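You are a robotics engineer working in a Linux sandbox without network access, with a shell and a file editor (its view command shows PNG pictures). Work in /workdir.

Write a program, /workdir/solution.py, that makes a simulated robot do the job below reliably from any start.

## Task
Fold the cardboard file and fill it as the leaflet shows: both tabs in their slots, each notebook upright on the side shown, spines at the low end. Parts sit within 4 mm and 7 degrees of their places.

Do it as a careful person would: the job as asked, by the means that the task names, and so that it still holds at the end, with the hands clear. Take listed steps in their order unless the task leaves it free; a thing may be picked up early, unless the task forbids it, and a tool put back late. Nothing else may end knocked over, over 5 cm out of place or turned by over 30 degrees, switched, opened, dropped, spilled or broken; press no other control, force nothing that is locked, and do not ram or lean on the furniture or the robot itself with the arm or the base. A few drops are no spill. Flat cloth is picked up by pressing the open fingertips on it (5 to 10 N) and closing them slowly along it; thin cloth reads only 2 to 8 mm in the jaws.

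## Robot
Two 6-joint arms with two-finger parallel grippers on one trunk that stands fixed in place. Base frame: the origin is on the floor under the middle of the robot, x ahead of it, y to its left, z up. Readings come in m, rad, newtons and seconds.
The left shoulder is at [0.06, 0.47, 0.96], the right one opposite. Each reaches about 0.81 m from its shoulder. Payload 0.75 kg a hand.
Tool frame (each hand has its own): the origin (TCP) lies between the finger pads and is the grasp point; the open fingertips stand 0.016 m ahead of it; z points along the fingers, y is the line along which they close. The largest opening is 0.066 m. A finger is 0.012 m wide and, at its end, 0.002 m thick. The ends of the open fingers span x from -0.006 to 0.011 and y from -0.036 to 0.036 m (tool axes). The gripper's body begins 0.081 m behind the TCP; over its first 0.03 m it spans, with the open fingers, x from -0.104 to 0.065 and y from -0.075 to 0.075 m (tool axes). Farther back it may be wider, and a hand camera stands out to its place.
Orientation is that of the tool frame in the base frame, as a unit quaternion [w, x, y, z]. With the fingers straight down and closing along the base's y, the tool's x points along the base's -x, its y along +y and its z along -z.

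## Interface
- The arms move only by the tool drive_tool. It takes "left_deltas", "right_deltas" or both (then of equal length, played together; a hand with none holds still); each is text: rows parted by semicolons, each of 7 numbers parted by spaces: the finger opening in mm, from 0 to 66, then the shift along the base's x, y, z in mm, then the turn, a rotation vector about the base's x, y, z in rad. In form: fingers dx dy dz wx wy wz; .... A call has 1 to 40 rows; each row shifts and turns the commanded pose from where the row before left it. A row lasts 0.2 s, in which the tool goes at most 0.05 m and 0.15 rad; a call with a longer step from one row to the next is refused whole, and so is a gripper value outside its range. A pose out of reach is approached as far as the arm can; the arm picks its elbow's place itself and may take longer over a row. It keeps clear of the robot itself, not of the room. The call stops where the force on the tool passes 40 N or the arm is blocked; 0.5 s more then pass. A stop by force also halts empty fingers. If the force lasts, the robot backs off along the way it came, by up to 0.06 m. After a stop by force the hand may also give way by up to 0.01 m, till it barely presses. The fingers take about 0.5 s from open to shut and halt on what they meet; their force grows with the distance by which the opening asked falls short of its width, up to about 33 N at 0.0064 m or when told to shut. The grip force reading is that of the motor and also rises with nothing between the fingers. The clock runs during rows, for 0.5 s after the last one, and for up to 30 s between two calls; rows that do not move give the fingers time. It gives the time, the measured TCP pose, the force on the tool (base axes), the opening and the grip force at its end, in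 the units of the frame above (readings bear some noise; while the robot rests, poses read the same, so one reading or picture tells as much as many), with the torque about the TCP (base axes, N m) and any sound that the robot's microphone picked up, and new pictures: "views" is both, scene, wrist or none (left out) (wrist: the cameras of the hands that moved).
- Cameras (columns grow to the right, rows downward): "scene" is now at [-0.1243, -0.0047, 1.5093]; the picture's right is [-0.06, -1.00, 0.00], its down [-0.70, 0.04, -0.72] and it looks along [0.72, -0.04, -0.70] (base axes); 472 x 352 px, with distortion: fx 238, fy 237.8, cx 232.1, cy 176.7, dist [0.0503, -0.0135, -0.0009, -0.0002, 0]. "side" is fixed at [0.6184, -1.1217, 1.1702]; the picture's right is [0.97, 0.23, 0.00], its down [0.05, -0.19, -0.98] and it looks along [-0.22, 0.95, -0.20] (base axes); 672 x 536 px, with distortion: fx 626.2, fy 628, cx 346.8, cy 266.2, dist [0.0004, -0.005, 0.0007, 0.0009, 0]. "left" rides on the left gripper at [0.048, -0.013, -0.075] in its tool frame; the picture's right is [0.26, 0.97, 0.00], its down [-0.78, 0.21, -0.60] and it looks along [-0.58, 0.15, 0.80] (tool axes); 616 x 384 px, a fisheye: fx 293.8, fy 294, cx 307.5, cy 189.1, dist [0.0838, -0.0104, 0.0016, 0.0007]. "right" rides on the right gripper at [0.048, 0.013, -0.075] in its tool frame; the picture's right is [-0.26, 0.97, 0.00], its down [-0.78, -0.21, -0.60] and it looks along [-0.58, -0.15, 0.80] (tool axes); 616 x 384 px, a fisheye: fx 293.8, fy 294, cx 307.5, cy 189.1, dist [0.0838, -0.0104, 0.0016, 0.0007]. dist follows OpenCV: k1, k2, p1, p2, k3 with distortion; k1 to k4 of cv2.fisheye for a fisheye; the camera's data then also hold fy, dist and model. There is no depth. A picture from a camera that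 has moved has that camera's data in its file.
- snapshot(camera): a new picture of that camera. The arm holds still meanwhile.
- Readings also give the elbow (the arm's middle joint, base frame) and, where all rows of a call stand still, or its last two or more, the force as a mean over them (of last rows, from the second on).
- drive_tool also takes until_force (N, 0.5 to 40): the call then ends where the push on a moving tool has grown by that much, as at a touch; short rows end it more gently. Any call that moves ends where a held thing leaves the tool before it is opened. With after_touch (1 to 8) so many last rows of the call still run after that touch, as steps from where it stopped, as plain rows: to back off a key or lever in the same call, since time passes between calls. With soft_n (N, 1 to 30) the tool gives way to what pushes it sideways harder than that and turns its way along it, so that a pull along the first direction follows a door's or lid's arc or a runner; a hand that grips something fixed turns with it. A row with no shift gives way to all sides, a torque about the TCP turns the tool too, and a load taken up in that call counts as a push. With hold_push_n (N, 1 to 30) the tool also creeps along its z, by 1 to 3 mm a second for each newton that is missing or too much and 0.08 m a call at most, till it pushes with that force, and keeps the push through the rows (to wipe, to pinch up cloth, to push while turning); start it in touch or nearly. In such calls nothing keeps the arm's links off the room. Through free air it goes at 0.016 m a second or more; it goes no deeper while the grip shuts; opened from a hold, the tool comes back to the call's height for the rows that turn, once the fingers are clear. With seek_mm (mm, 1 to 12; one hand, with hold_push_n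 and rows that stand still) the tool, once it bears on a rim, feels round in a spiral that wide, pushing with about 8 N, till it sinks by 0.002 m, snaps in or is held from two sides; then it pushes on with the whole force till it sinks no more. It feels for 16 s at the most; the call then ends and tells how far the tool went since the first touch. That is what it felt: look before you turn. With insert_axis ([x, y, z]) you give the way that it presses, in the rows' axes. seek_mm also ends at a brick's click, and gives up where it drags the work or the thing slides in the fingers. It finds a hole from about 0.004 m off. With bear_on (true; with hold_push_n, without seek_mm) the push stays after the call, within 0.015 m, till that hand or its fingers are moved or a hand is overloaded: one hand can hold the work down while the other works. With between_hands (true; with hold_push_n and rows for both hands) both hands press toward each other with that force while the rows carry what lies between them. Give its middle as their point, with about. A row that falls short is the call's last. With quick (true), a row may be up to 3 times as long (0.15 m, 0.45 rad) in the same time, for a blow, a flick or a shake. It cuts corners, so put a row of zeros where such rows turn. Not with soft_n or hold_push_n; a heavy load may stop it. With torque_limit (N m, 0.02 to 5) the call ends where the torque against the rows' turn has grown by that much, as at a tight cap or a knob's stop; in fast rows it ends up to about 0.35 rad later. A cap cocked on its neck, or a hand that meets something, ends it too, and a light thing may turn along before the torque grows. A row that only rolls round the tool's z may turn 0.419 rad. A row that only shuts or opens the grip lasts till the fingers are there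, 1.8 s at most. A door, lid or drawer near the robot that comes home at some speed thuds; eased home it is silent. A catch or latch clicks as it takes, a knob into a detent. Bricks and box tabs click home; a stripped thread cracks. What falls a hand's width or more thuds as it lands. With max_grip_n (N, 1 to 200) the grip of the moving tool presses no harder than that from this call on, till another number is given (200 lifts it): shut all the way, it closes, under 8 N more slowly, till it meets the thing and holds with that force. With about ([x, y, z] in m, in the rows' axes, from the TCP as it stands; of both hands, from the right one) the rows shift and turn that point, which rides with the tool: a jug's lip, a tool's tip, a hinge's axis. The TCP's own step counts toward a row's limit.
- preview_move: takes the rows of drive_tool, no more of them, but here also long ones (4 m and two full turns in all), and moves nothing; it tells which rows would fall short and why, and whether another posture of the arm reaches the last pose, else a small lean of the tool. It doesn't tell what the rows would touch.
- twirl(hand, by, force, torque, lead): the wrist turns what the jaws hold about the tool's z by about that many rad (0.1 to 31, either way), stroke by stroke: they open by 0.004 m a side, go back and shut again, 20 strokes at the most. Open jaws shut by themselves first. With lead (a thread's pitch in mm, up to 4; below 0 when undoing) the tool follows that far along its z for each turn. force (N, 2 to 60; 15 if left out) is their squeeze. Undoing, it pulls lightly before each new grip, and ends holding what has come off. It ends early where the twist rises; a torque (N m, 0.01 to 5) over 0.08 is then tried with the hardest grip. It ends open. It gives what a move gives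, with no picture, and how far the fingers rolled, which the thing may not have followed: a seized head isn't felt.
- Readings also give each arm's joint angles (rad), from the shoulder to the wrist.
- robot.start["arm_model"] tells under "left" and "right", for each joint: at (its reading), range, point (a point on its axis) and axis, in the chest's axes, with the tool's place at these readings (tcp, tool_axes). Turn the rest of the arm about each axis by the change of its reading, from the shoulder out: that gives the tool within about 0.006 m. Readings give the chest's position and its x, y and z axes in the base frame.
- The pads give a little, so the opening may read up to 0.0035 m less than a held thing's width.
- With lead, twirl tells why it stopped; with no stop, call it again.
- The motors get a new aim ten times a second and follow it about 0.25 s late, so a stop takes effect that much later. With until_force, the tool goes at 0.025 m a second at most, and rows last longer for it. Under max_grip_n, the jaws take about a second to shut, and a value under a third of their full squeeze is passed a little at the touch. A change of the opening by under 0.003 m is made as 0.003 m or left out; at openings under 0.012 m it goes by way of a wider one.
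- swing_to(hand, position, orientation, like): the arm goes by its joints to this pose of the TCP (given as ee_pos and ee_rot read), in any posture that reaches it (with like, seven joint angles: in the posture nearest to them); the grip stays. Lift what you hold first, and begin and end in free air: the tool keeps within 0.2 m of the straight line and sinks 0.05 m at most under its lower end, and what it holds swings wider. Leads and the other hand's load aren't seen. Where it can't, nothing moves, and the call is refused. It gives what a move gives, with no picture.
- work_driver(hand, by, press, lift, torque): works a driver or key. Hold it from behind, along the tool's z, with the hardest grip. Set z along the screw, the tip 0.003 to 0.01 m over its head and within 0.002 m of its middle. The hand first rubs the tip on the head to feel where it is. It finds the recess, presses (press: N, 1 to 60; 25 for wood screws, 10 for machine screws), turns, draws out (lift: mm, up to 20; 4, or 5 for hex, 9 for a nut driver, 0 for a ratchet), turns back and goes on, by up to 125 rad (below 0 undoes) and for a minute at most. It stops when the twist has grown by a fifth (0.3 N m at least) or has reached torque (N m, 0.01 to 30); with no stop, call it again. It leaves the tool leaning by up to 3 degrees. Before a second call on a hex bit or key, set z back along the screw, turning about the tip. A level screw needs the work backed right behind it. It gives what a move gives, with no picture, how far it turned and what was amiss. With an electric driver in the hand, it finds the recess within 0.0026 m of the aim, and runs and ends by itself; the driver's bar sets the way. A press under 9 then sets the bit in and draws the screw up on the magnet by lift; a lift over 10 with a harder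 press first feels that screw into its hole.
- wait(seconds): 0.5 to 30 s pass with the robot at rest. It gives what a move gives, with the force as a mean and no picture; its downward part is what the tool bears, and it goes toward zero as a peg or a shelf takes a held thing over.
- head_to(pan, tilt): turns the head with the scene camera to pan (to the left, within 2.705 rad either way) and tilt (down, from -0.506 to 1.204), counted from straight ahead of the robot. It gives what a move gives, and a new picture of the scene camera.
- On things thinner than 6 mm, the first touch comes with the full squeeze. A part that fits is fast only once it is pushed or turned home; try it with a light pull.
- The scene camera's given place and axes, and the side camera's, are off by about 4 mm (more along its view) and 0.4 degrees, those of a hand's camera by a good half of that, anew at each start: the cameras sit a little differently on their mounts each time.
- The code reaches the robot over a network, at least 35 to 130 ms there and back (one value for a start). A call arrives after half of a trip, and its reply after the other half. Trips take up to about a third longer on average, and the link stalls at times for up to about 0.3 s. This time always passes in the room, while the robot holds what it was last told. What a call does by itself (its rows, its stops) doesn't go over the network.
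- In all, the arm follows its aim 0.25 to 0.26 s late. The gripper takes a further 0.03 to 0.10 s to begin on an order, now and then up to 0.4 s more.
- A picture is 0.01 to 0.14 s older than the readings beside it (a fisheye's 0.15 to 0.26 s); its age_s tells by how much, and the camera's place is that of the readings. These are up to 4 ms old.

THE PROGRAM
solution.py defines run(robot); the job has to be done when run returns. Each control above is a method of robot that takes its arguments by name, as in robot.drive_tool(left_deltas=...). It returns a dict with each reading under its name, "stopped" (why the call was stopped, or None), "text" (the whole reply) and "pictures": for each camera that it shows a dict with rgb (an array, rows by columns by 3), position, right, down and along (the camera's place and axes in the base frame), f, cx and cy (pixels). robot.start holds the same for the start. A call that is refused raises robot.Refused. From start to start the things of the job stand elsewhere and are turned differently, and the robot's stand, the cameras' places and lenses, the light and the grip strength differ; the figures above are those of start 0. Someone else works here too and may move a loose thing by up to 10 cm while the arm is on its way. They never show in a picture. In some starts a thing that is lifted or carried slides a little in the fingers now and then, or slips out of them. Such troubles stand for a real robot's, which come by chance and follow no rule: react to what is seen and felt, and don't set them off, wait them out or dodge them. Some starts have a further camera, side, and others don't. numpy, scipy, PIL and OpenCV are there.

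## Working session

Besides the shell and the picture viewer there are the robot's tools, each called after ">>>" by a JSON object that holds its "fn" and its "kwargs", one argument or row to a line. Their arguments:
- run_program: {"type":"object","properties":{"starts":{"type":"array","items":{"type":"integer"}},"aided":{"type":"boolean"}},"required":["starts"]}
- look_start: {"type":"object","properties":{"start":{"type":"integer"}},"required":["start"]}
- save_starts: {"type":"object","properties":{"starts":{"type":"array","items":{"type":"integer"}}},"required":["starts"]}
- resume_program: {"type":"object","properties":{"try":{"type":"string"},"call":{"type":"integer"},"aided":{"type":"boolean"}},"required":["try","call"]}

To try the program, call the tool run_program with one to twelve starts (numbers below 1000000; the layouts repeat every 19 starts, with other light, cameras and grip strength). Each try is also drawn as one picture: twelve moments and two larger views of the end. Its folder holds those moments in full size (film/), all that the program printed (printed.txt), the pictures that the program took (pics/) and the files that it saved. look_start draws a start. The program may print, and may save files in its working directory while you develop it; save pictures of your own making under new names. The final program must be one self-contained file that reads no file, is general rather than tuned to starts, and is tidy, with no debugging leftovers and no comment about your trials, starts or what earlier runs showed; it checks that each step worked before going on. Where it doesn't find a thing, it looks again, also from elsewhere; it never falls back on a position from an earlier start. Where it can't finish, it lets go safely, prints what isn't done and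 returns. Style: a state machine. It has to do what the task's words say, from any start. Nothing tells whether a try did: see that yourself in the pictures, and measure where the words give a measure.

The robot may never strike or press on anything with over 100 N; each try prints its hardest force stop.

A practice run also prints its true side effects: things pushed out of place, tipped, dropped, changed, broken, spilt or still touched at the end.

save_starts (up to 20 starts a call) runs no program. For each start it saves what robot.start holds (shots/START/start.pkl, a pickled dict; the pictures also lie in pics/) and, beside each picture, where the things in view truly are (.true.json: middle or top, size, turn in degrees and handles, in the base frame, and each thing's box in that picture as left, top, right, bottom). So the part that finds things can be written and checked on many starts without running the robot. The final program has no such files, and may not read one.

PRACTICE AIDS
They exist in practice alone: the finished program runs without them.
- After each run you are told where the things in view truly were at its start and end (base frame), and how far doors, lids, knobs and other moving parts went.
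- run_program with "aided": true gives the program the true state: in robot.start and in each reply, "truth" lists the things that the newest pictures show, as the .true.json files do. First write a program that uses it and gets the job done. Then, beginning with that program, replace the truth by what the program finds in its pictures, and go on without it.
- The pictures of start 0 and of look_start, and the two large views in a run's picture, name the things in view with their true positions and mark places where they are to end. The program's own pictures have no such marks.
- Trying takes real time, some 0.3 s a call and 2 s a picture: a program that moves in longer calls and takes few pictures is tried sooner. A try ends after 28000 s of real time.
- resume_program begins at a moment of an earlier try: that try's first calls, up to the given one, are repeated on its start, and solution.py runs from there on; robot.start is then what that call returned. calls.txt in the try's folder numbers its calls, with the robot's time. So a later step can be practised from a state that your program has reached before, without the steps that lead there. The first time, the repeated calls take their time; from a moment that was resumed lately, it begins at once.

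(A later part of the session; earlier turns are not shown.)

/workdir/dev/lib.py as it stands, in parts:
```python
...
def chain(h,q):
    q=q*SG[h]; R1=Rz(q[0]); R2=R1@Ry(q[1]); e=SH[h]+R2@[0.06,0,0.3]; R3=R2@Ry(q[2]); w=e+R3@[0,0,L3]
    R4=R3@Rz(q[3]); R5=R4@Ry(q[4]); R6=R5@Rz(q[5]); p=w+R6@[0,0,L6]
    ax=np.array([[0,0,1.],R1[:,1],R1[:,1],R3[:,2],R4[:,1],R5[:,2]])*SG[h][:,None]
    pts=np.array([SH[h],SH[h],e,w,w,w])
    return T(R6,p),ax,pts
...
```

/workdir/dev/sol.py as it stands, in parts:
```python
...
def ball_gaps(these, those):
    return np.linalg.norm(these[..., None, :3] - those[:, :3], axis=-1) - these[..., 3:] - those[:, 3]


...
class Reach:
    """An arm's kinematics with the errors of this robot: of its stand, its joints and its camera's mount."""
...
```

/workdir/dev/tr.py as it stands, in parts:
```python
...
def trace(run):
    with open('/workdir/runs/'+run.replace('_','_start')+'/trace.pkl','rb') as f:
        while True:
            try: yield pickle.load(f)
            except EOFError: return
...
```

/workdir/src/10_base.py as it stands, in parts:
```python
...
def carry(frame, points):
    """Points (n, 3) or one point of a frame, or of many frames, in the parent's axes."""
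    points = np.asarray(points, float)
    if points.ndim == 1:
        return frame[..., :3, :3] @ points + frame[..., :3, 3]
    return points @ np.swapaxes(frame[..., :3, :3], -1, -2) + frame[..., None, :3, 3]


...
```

>>> {"fn": "run_program", "kwargs": {
  "starts": [247,213,243,244],
  "aided": true
}}

```text
start 247: the program ran to its end; ended at 1937 s after 877 calls; force stops 2, the hardest at 40 N; side effects: none; picture: runs/091_start247/film.png
truly, at the start (base frame, m): cardboard file middle [0.372, 0.171, 0.741], turned -71.0 degrees; orange notebook middle [0.638, -0.188, 0.842], turned 75.0 degrees; green notebook middle [0.708, -0.207, 0.855], turned 75.0 degrees; cardboard file first side middle [0.298, 0.133, 0.741], turned to -0.0 degrees (shut 90.0, open 0.0); cardboard file first side tall ear middle [0.322, 0.04, 0.741], turned to 0.0 degrees (shut 90.0, open 0.0); cardboard file tall outer wall middle [0.423, 0.022, 0.741], turned to 0.0 degrees (shut 90.0, open 0.0); cardboard file second side middle [0.452, 0.187, 0.741], turned to -0.0 degrees (shut 90.0, open 0.0); cardboard file second side tall ear middle [0.492, 0.099, 0.741], turned to 0.0 degrees (shut 90.0, open 0.0); cardboard file first side low ear middle [0.281, 0.253, 0.741], turned to 0.0 degrees (shut 90.0, open 0.0); cardboard file tall wall top middle [0.444, -0.039, 0.741], turned to -0.0 degrees (shut 90.0, open 0.0); cardboard file low outer wall middle [0.33, 0.291, 0.741], turned to 0.0 degrees (shut 90.0, open 0.0); cardboard file second side low ear middle [0.392, 0.291, 0.741], turned to 0.0 degrees (shut 90.0, open 0.0); cardboard file low wall top middle [0.32, 0.321, 0.741], turned to -0.0 degrees (shut 90.0, open 0.0); cardboard file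 tall inner wall middle [0.465, -0.098, 0.741], turned to -0.0 degrees (shut 90.0, open 0.0); cardboard file low inner wall middle [0.309, 0.351, 0.741], turned to -0.0 degrees (shut 90.0, open 0.0); file leaflet middle [0.635, 0.355, 0.873], turned -46.0 degrees
truly, at the end (base frame, m): cardboard file middle [0.394, 0.043, 0.773], turned 100.0 degrees; orange notebook middle [0.298, 0.023, 0.754], turned 100.0 degrees; green notebook middle [0.506, 0.074, 0.752], turned 104.0 degrees; file leaflet middle [0.635, 0.355, 0.873], turned -46.0 degrees; blue cloth middle [0.459, 0.672, 0.761], its own corners [[0.413, 0.766, 0.741], [0.438, 0.656, 0.741], [0.512, 0.544, 0.741], [0.497, 0.773, 0.744]], 24% lying open
truly, parts that move: cardboard file first side turns from 90 (shut) to 0 (open) degrees: -0 at the start, -0 to 122.8 on the way, 90.6 at the end; cardboard file first side tall ear turns from 90 (shut) to 0 (open) degrees: 0 at the start, -1.3 to 118.1 on the way, 89.1 at the end; cardboard file tall outer wall turns from 90 (shut) to 0 (open) degrees: 0 at the start, -1 to 90.8 on the way, 89.8 at the end; cardboard file second side turns from 90 (shut) to 0 (open) degrees: -0 at the start, -0.1 to 124.8 on the way, 90.1 at the end; cardboard file second side tall ear turns from 90 (shut) to 0 (open) degrees: 0 at the start, 0 to 113.8 on the way, 89 at the end; cardboard file first side low ear turns from 90 (shut) to 0 (open) degrees: 0 at the start, 0 to 118.2 on the way, 89 at the end; cardboard file tall wall top turns from 90 (shut) to 0 (open) degrees: -0 at the start, -0.5 to 156.9 on the way, 94.9 at the end; cardboard file low outer wall turns from 90 (shut) to 0 (open) degrees: 0 at the start, -5.4 to 94.1 on the way, 89.5 at the end
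Trouble: the left arm was stopped on its way
Trouble: the left arm was stopped on its way
Trouble: the green notebook met something
Trouble: the file is not where it should be
Trouble: the file is not where it should be
Trouble: the file is not where it should be
Trouble: the file is not where it should be
Trouble: the file is not where it should be
Trouble: the file is not where it should be
Not done: put the green notebook in its place.

start 213: the program ran to its end; ended at 1686 s after 797 calls; force stops 0; side effects: none; picture: runs/091_start213/film.png
truly, at the start (base frame, m): cardboard file middle [0.415, 0.301, 0.741], turned -108.0 degrees; orange notebook middle [0.38, -0.111, 0.842], turned -25.0 degrees; green notebook middle [0.349, -0.176, 0.855], turned -25.0 degrees; notebook rack middle [0.364, -0.143, 0.775], turned -115.0 degrees; cardboard file tall inner wall middle [0.325, 0.031, 0.741], turned to -0.0 degrees (shut 90.0, open 0.0); cardboard file tall wall top middle [0.345, 0.091, 0.741], turned to -0.0 degrees (shut 90.0, open 0.0); cardboard file first side middle [0.334, 0.316, 0.741], turned to -0.0 degrees (shut 90.0, open 0.0); cardboard file first side tall ear middle [0.296, 0.227, 0.741], turned to 0.0 degrees (shut 90.0, open 0.0); cardboard file tall outer wall middle [0.365, 0.151, 0.741], turned to 0.0 degrees (shut 90.0, open 0.0); cardboard file first side low ear middle [0.394, 0.421, 0.741], turned to 0.0 degrees (shut 90.0, open 0.0); cardboard file second side middle [0.489, 0.264, 0.741], turned to -0.0 degrees (shut 90.0, open 0.0); cardboard file low outer wall middle [0.455, 0.421, 0.741], turned to 0.0 degrees (shut 90.0, open 0.0); cardboard file second side tall ear middle [0.466, 0.17, 0.741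], turned to 0.0 degrees (shut 90.0, open 0.0); cardboard file second side low ear middle [0.505, 0.384, 0.741], turned to 0.0 degrees (shut 90.0, open 0.0); cardboard file low wall top middle [0.466, 0.452, 0.741], turned to -0.0 degrees (shut 90.0, open 0.0); cardboard file low inner wall middle [0.476, 0.482, 0.741], turned to -0.0 degrees (shut 90.0, open 0.0)
truly, at the end (base frame, m): cardboard file middle [0.271, 0.014, 0.742], turned 80.0 degrees; orange notebook middle [0.431, -0.035, 0.842], turned -15.0 degrees; green notebook middle [0.388, -0.098, 0.855], turned -15.0 degrees; blue plug middle [0.482, -0.579, 0.746], turned 0.0 degrees; green plug middle [0.58, -0.577, 0.746], turned 0.0 degrees; green plug middle [0.632, -0.585, 0.746], turned 0.0 degrees
truly, parts that move: cardboard file tall inner wall turns from 90 (shut) to 0 (open) degrees: -0 at the start, -0.1 to 103.2 on the way, 84.7 at the end; cardboard file tall wall top turns from 90 (shut) to 0 (open) degrees: -0 at the start, -0.1 to 157 on the way, 94.9 at the end; cardboard file first side turns from 90 (shut) to 0 (open) degrees: -0 at the start, -0 to 122.1 on the way, 90.6 at the end; cardboard file first side tall ear turns from 90 (shut) to 0 (open) degrees: 0 at the start, 0 to 118.4 on the way, 89 at the end; cardboard file tall outer wall turns from 90 (shut) to 0 (open) degrees: 0 at the start, -1.1 to 90.8 on the way, 89.8 at the end; cardboard file first side low ear turns from 90 (shut) to 0 (open) degrees: 0 at the start, 0 to 120.7 on the way, 89 at the end; cardboard file second side turns from 90 (shut) to 0 (open) degrees: -0 at the start, -0.1 to 122 on the way, 90.6 at the end; cardboard file low outer wall turns from 90 (shut) to 0 (open) degrees: 0 at the start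, -1.7 to 97.7 on the way, 89.5 at the end
Trouble: the left arm was stopped on its way
Trouble: the orange notebook met something
Trouble: the orange notebook is not where it should be
Trouble: the orange notebook is not where it should be
Trouble: the orange notebook is not where it should be
Trouble: the orange notebook is not where it should be
Trouble: the orange notebook is not where it should be
Not done: put the orange notebook in its place; put the green notebook in its place.

start 243: the program ran to its end; ended at 2194 s after 1044 calls; force stops 1, the hardest at 40 N; side effects: none; picture: runs/091_start243/film.png
truly, at the start (base frame, m): cardboard file middle [0.361, 0.37, 0.741], turned -85.0 degrees; orange notebook middle [0.398, -0.095, 0.842], turned 6.0 degrees; green notebook middle [0.405, -0.167, 0.855], turned 6.0 degrees; notebook rack middle [0.401, -0.131, 0.775], turned -84.0 degrees; cardboard file tall inner wall middle [0.387, 0.087, 0.741], turned to -0.0 degrees (shut 90.0, open 0.0); cardboard file tall wall top middle [0.381, 0.149, 0.741], turned to -0.0 degrees (shut 90.0, open 0.0); cardboard file first side tall ear middle [0.281, 0.255, 0.741], turned to 0.0 degrees (shut 90.0, open 0.0); cardboard file first side middle [0.28, 0.351, 0.741], turned to -0.0 degrees (shut 90.0, open 0.0); cardboard file tall outer wall middle [0.375, 0.213, 0.741], turned to 0.0 degrees (shut 90.0, open 0.0); cardboard file second side tall ear middle [0.46, 0.271, 0.741], turned to 0.0 degrees (shut 90.0, open 0.0); cardboard file second side middle [0.443, 0.366, 0.741], turned to -0.0 degrees (shut 90.0, open 0.0); cardboard file first side low ear middle [0.292, 0.472, 0.741], turned to 0.0 degrees (shut 90.0, open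 0.0); cardboard file low outer wall middle [0.349, 0.496, 0.741], turned to 0.0 degrees (shut 90.0, open 0.0); cardboard file second side low ear middle [0.409, 0.482, 0.741], turned to 0.0 degrees (shut 90.0, open 0.0); cardboard file low wall top middle [0.346, 0.528, 0.741], turned to -0.0 degrees (shut 90.0, open 0.0); file leaflet middle [0.653, 0.28, 0.873], turned -97.0 degrees
truly, at the end (base frame, m): cardboard file middle [0.218, 0.015, 0.77], turned 92.0 degrees; orange notebook middle [0.332, 0.014, 0.754], turned 90.0 degrees; green notebook middle [0.295, -0.244, 0.757], turned 41.0 degrees; blue plug middle [0.432, -0.529, 0.746], turned 0.0 degrees; green plug middle [0.53, -0.527, 0.746], turned 0.0 degrees; file leaflet middle [0.653, 0.28, 0.873], turned -97.0 degrees; green plug middle [0.582, -0.535, 0.746], turned 0.0 degrees
truly, parts that move: cardboard file tall inner wall turns from 90 (shut) to 0 (open) degrees: -0 at the start, -0.1 to 99.7 on the way, 91.6 at the end; cardboard file tall wall top turns from 90 (shut) to 0 (open) degrees: -0 at the start, -0.1 to 156.4 on the way, 88.1 at the end; cardboard file first side tall ear turns from 90 (shut) to 0 (open) degrees: 0 at the start, 0 to 119.9 on the way, 88.1 at the end; cardboard file first side turns from 90 (shut) to 0 (open) degrees: -0 at the start, -0 to 119.8 on the way, 62.9 at the end; cardboard file tall outer wall turns from 90 (shut) to 0 (open) degrees: 0 at the start, -1.1 to 90.9 on the way, 88.5 at the end; cardboard file second side tall ear turns from 90 (shut) to 0 (open) degrees: 0 at the start, 0 to 118.9 on the way, 88.2 at the end; cardboard file second side turns from 90 (shut) to 0 (open) degrees: -0 at the start, -0 to 122.5 on the way, 68.5 at the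 end; cardboard file first side low ear turns from 90 (shut) to 0 (open) degrees: 0 at the start, 0 to 120.7 on the way, 88.2 at the end
Trouble: the right arm was stopped on its way
Trouble: the left arm may not swing there: it found no way there; nothing moved
Trouble: the left arm was stopped on its way
Trouble: the green notebook slipped from the fingers
Trouble: the file is not where it should be
Trouble: the file is not where it should be
Trouble: the file is not where it should be
Trouble: the file is not where it should be
Trouble: the file is not where it should be
Not done: put the green notebook in its place.

start 244: the program ran to its end; ended at 1987 s after 942 calls; force stops 0; side effects: mf large is still touched; picture: runs/091_start244/film.png
truly, at the start (base frame, m): cardboard file middle [0.359, 0.267, 0.741], turned -39.0 degrees; orange notebook middle [0.581, -0.05, 0.842], turned 62.0 degrees; green notebook middle [0.645, -0.084, 0.855], turned 62.0 degrees; cardboard file first side middle [0.317, 0.196, 0.741], turned to -0.0 degrees (shut 90.0, open 0.0); cardboard file first side tall ear middle [0.386, 0.129, 0.741], turned to 0.0 degrees (shut 90.0, open 0.0); notebook rack middle [0.613, -0.067, 0.775], turned -28.0 degrees; cardboard file first side low ear middle [0.239, 0.288, 0.741], turned to 0.0 degrees (shut 90.0, open 0.0); cardboard file tall outer wall middle [0.482, 0.168, 0.741], turned to 0.0 degrees (shut 90.0, open 0.0); cardboard file low outer wall middle [0.26, 0.346, 0.741], turned to 0.0 degrees (shut 90.0, open 0.0); cardboard file second side middle [0.419, 0.323, 0.741], turned to -0.0 degrees (shut 90.0, open 0.0); cardboard file second side low ear middle [0.312, 0.38, 0.741], turned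 to 0.0 degrees (shut 90.0, open 0.0); cardboard file tall wall top middle [0.532, 0.128, 0.741], turned to -0.0 degrees (shut 90.0, open 0.0); cardboard file low wall top middle [0.235, 0.366, 0.741], turned to -0.0 degrees (shut 90.0, open 0.0); cardboard file second side tall ear middle [0.499, 0.269, 0.741], turned to 0.0 degrees (shut 90.0, open 0.0); cardboard file tall inner wall middle [0.58, 0.089, 0.741], turned to -0.0 degrees (shut 90.0, open 0.0); cardboard file low inner wall middle [0.21, 0.386, 0.741], turned to -0.0 degrees (shut 90.0, open 0.0)
truly, at the end (base frame, m): cardboard file middle [0.38, -0.013, 0.773], turned 64.0 degrees; orange notebook middle [0.296, 0.031, 0.754], turned 64.0 degrees; green notebook middle [0.281, 0.034, 0.832], turned 63.0 degrees; file leaflet middle [0.611, 0.401, 0.873], turned -40.0 degrees; blue cloth middle [0.389, 0.743, 0.761], its own corners [[0.342, 0.836, 0.741], [0.367, 0.726, 0.741], [0.441, 0.614, 0.741], [0.426, 0.844, 0.744]], 24% lying open
truly, parts that move: cardboard file first side turns from 90 (shut) to 0 (open) degrees: -0 at the start, -0 to 123.9 on the way, 90.4 at the end; cardboard file first side tall ear turns from 90 (shut) to 0 (open) degrees: 0 at the start, -1.7 to 117.9 on the way, 89 at the end; cardboard file first side low ear turns from 90 (shut) to 0 (open) degrees: 0 at the start, 0 to 118.6 on the way, 89 at the end; cardboard file tall outer wall turns from 90 (shut) to 0 (open) degrees: 0 at the start, -0.7 to 90.8 on the way, 89.8 at the end; cardboard file low outer wall turns from 90 (shut) to 0 (open) degrees: 0 at the start, -3.5 to 98.5 on the way, 89.5 at the end; cardboard file second side turns from 90 (shut) to 0 (open) degrees: -0 at the start, -0 to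 122 on the way, 89.8 at the end; cardboard file second side low ear turns from 90 (shut) to 0 (open) degrees: 0 at the start, 0 to 117.1 on the way, 89 at the end; cardboard file tall wall top turns from 90 (shut) to 0 (open) degrees: -0 at the start, -0.1 to 157.1 on the way, 93.6 at the end
Trouble: the left arm was stopped on its way
Trouble: the left arm was stopped on its way
Trouble: the green notebook met something
Trouble: the file is not where it should be
Trouble: the file is not where it should be
Trouble: the file is not where it should be
Trouble: the file is not where it should be
Trouble: the file is not where it should be
Trouble: the file is not where it should be
Not done: put the green notebook in its place.
```

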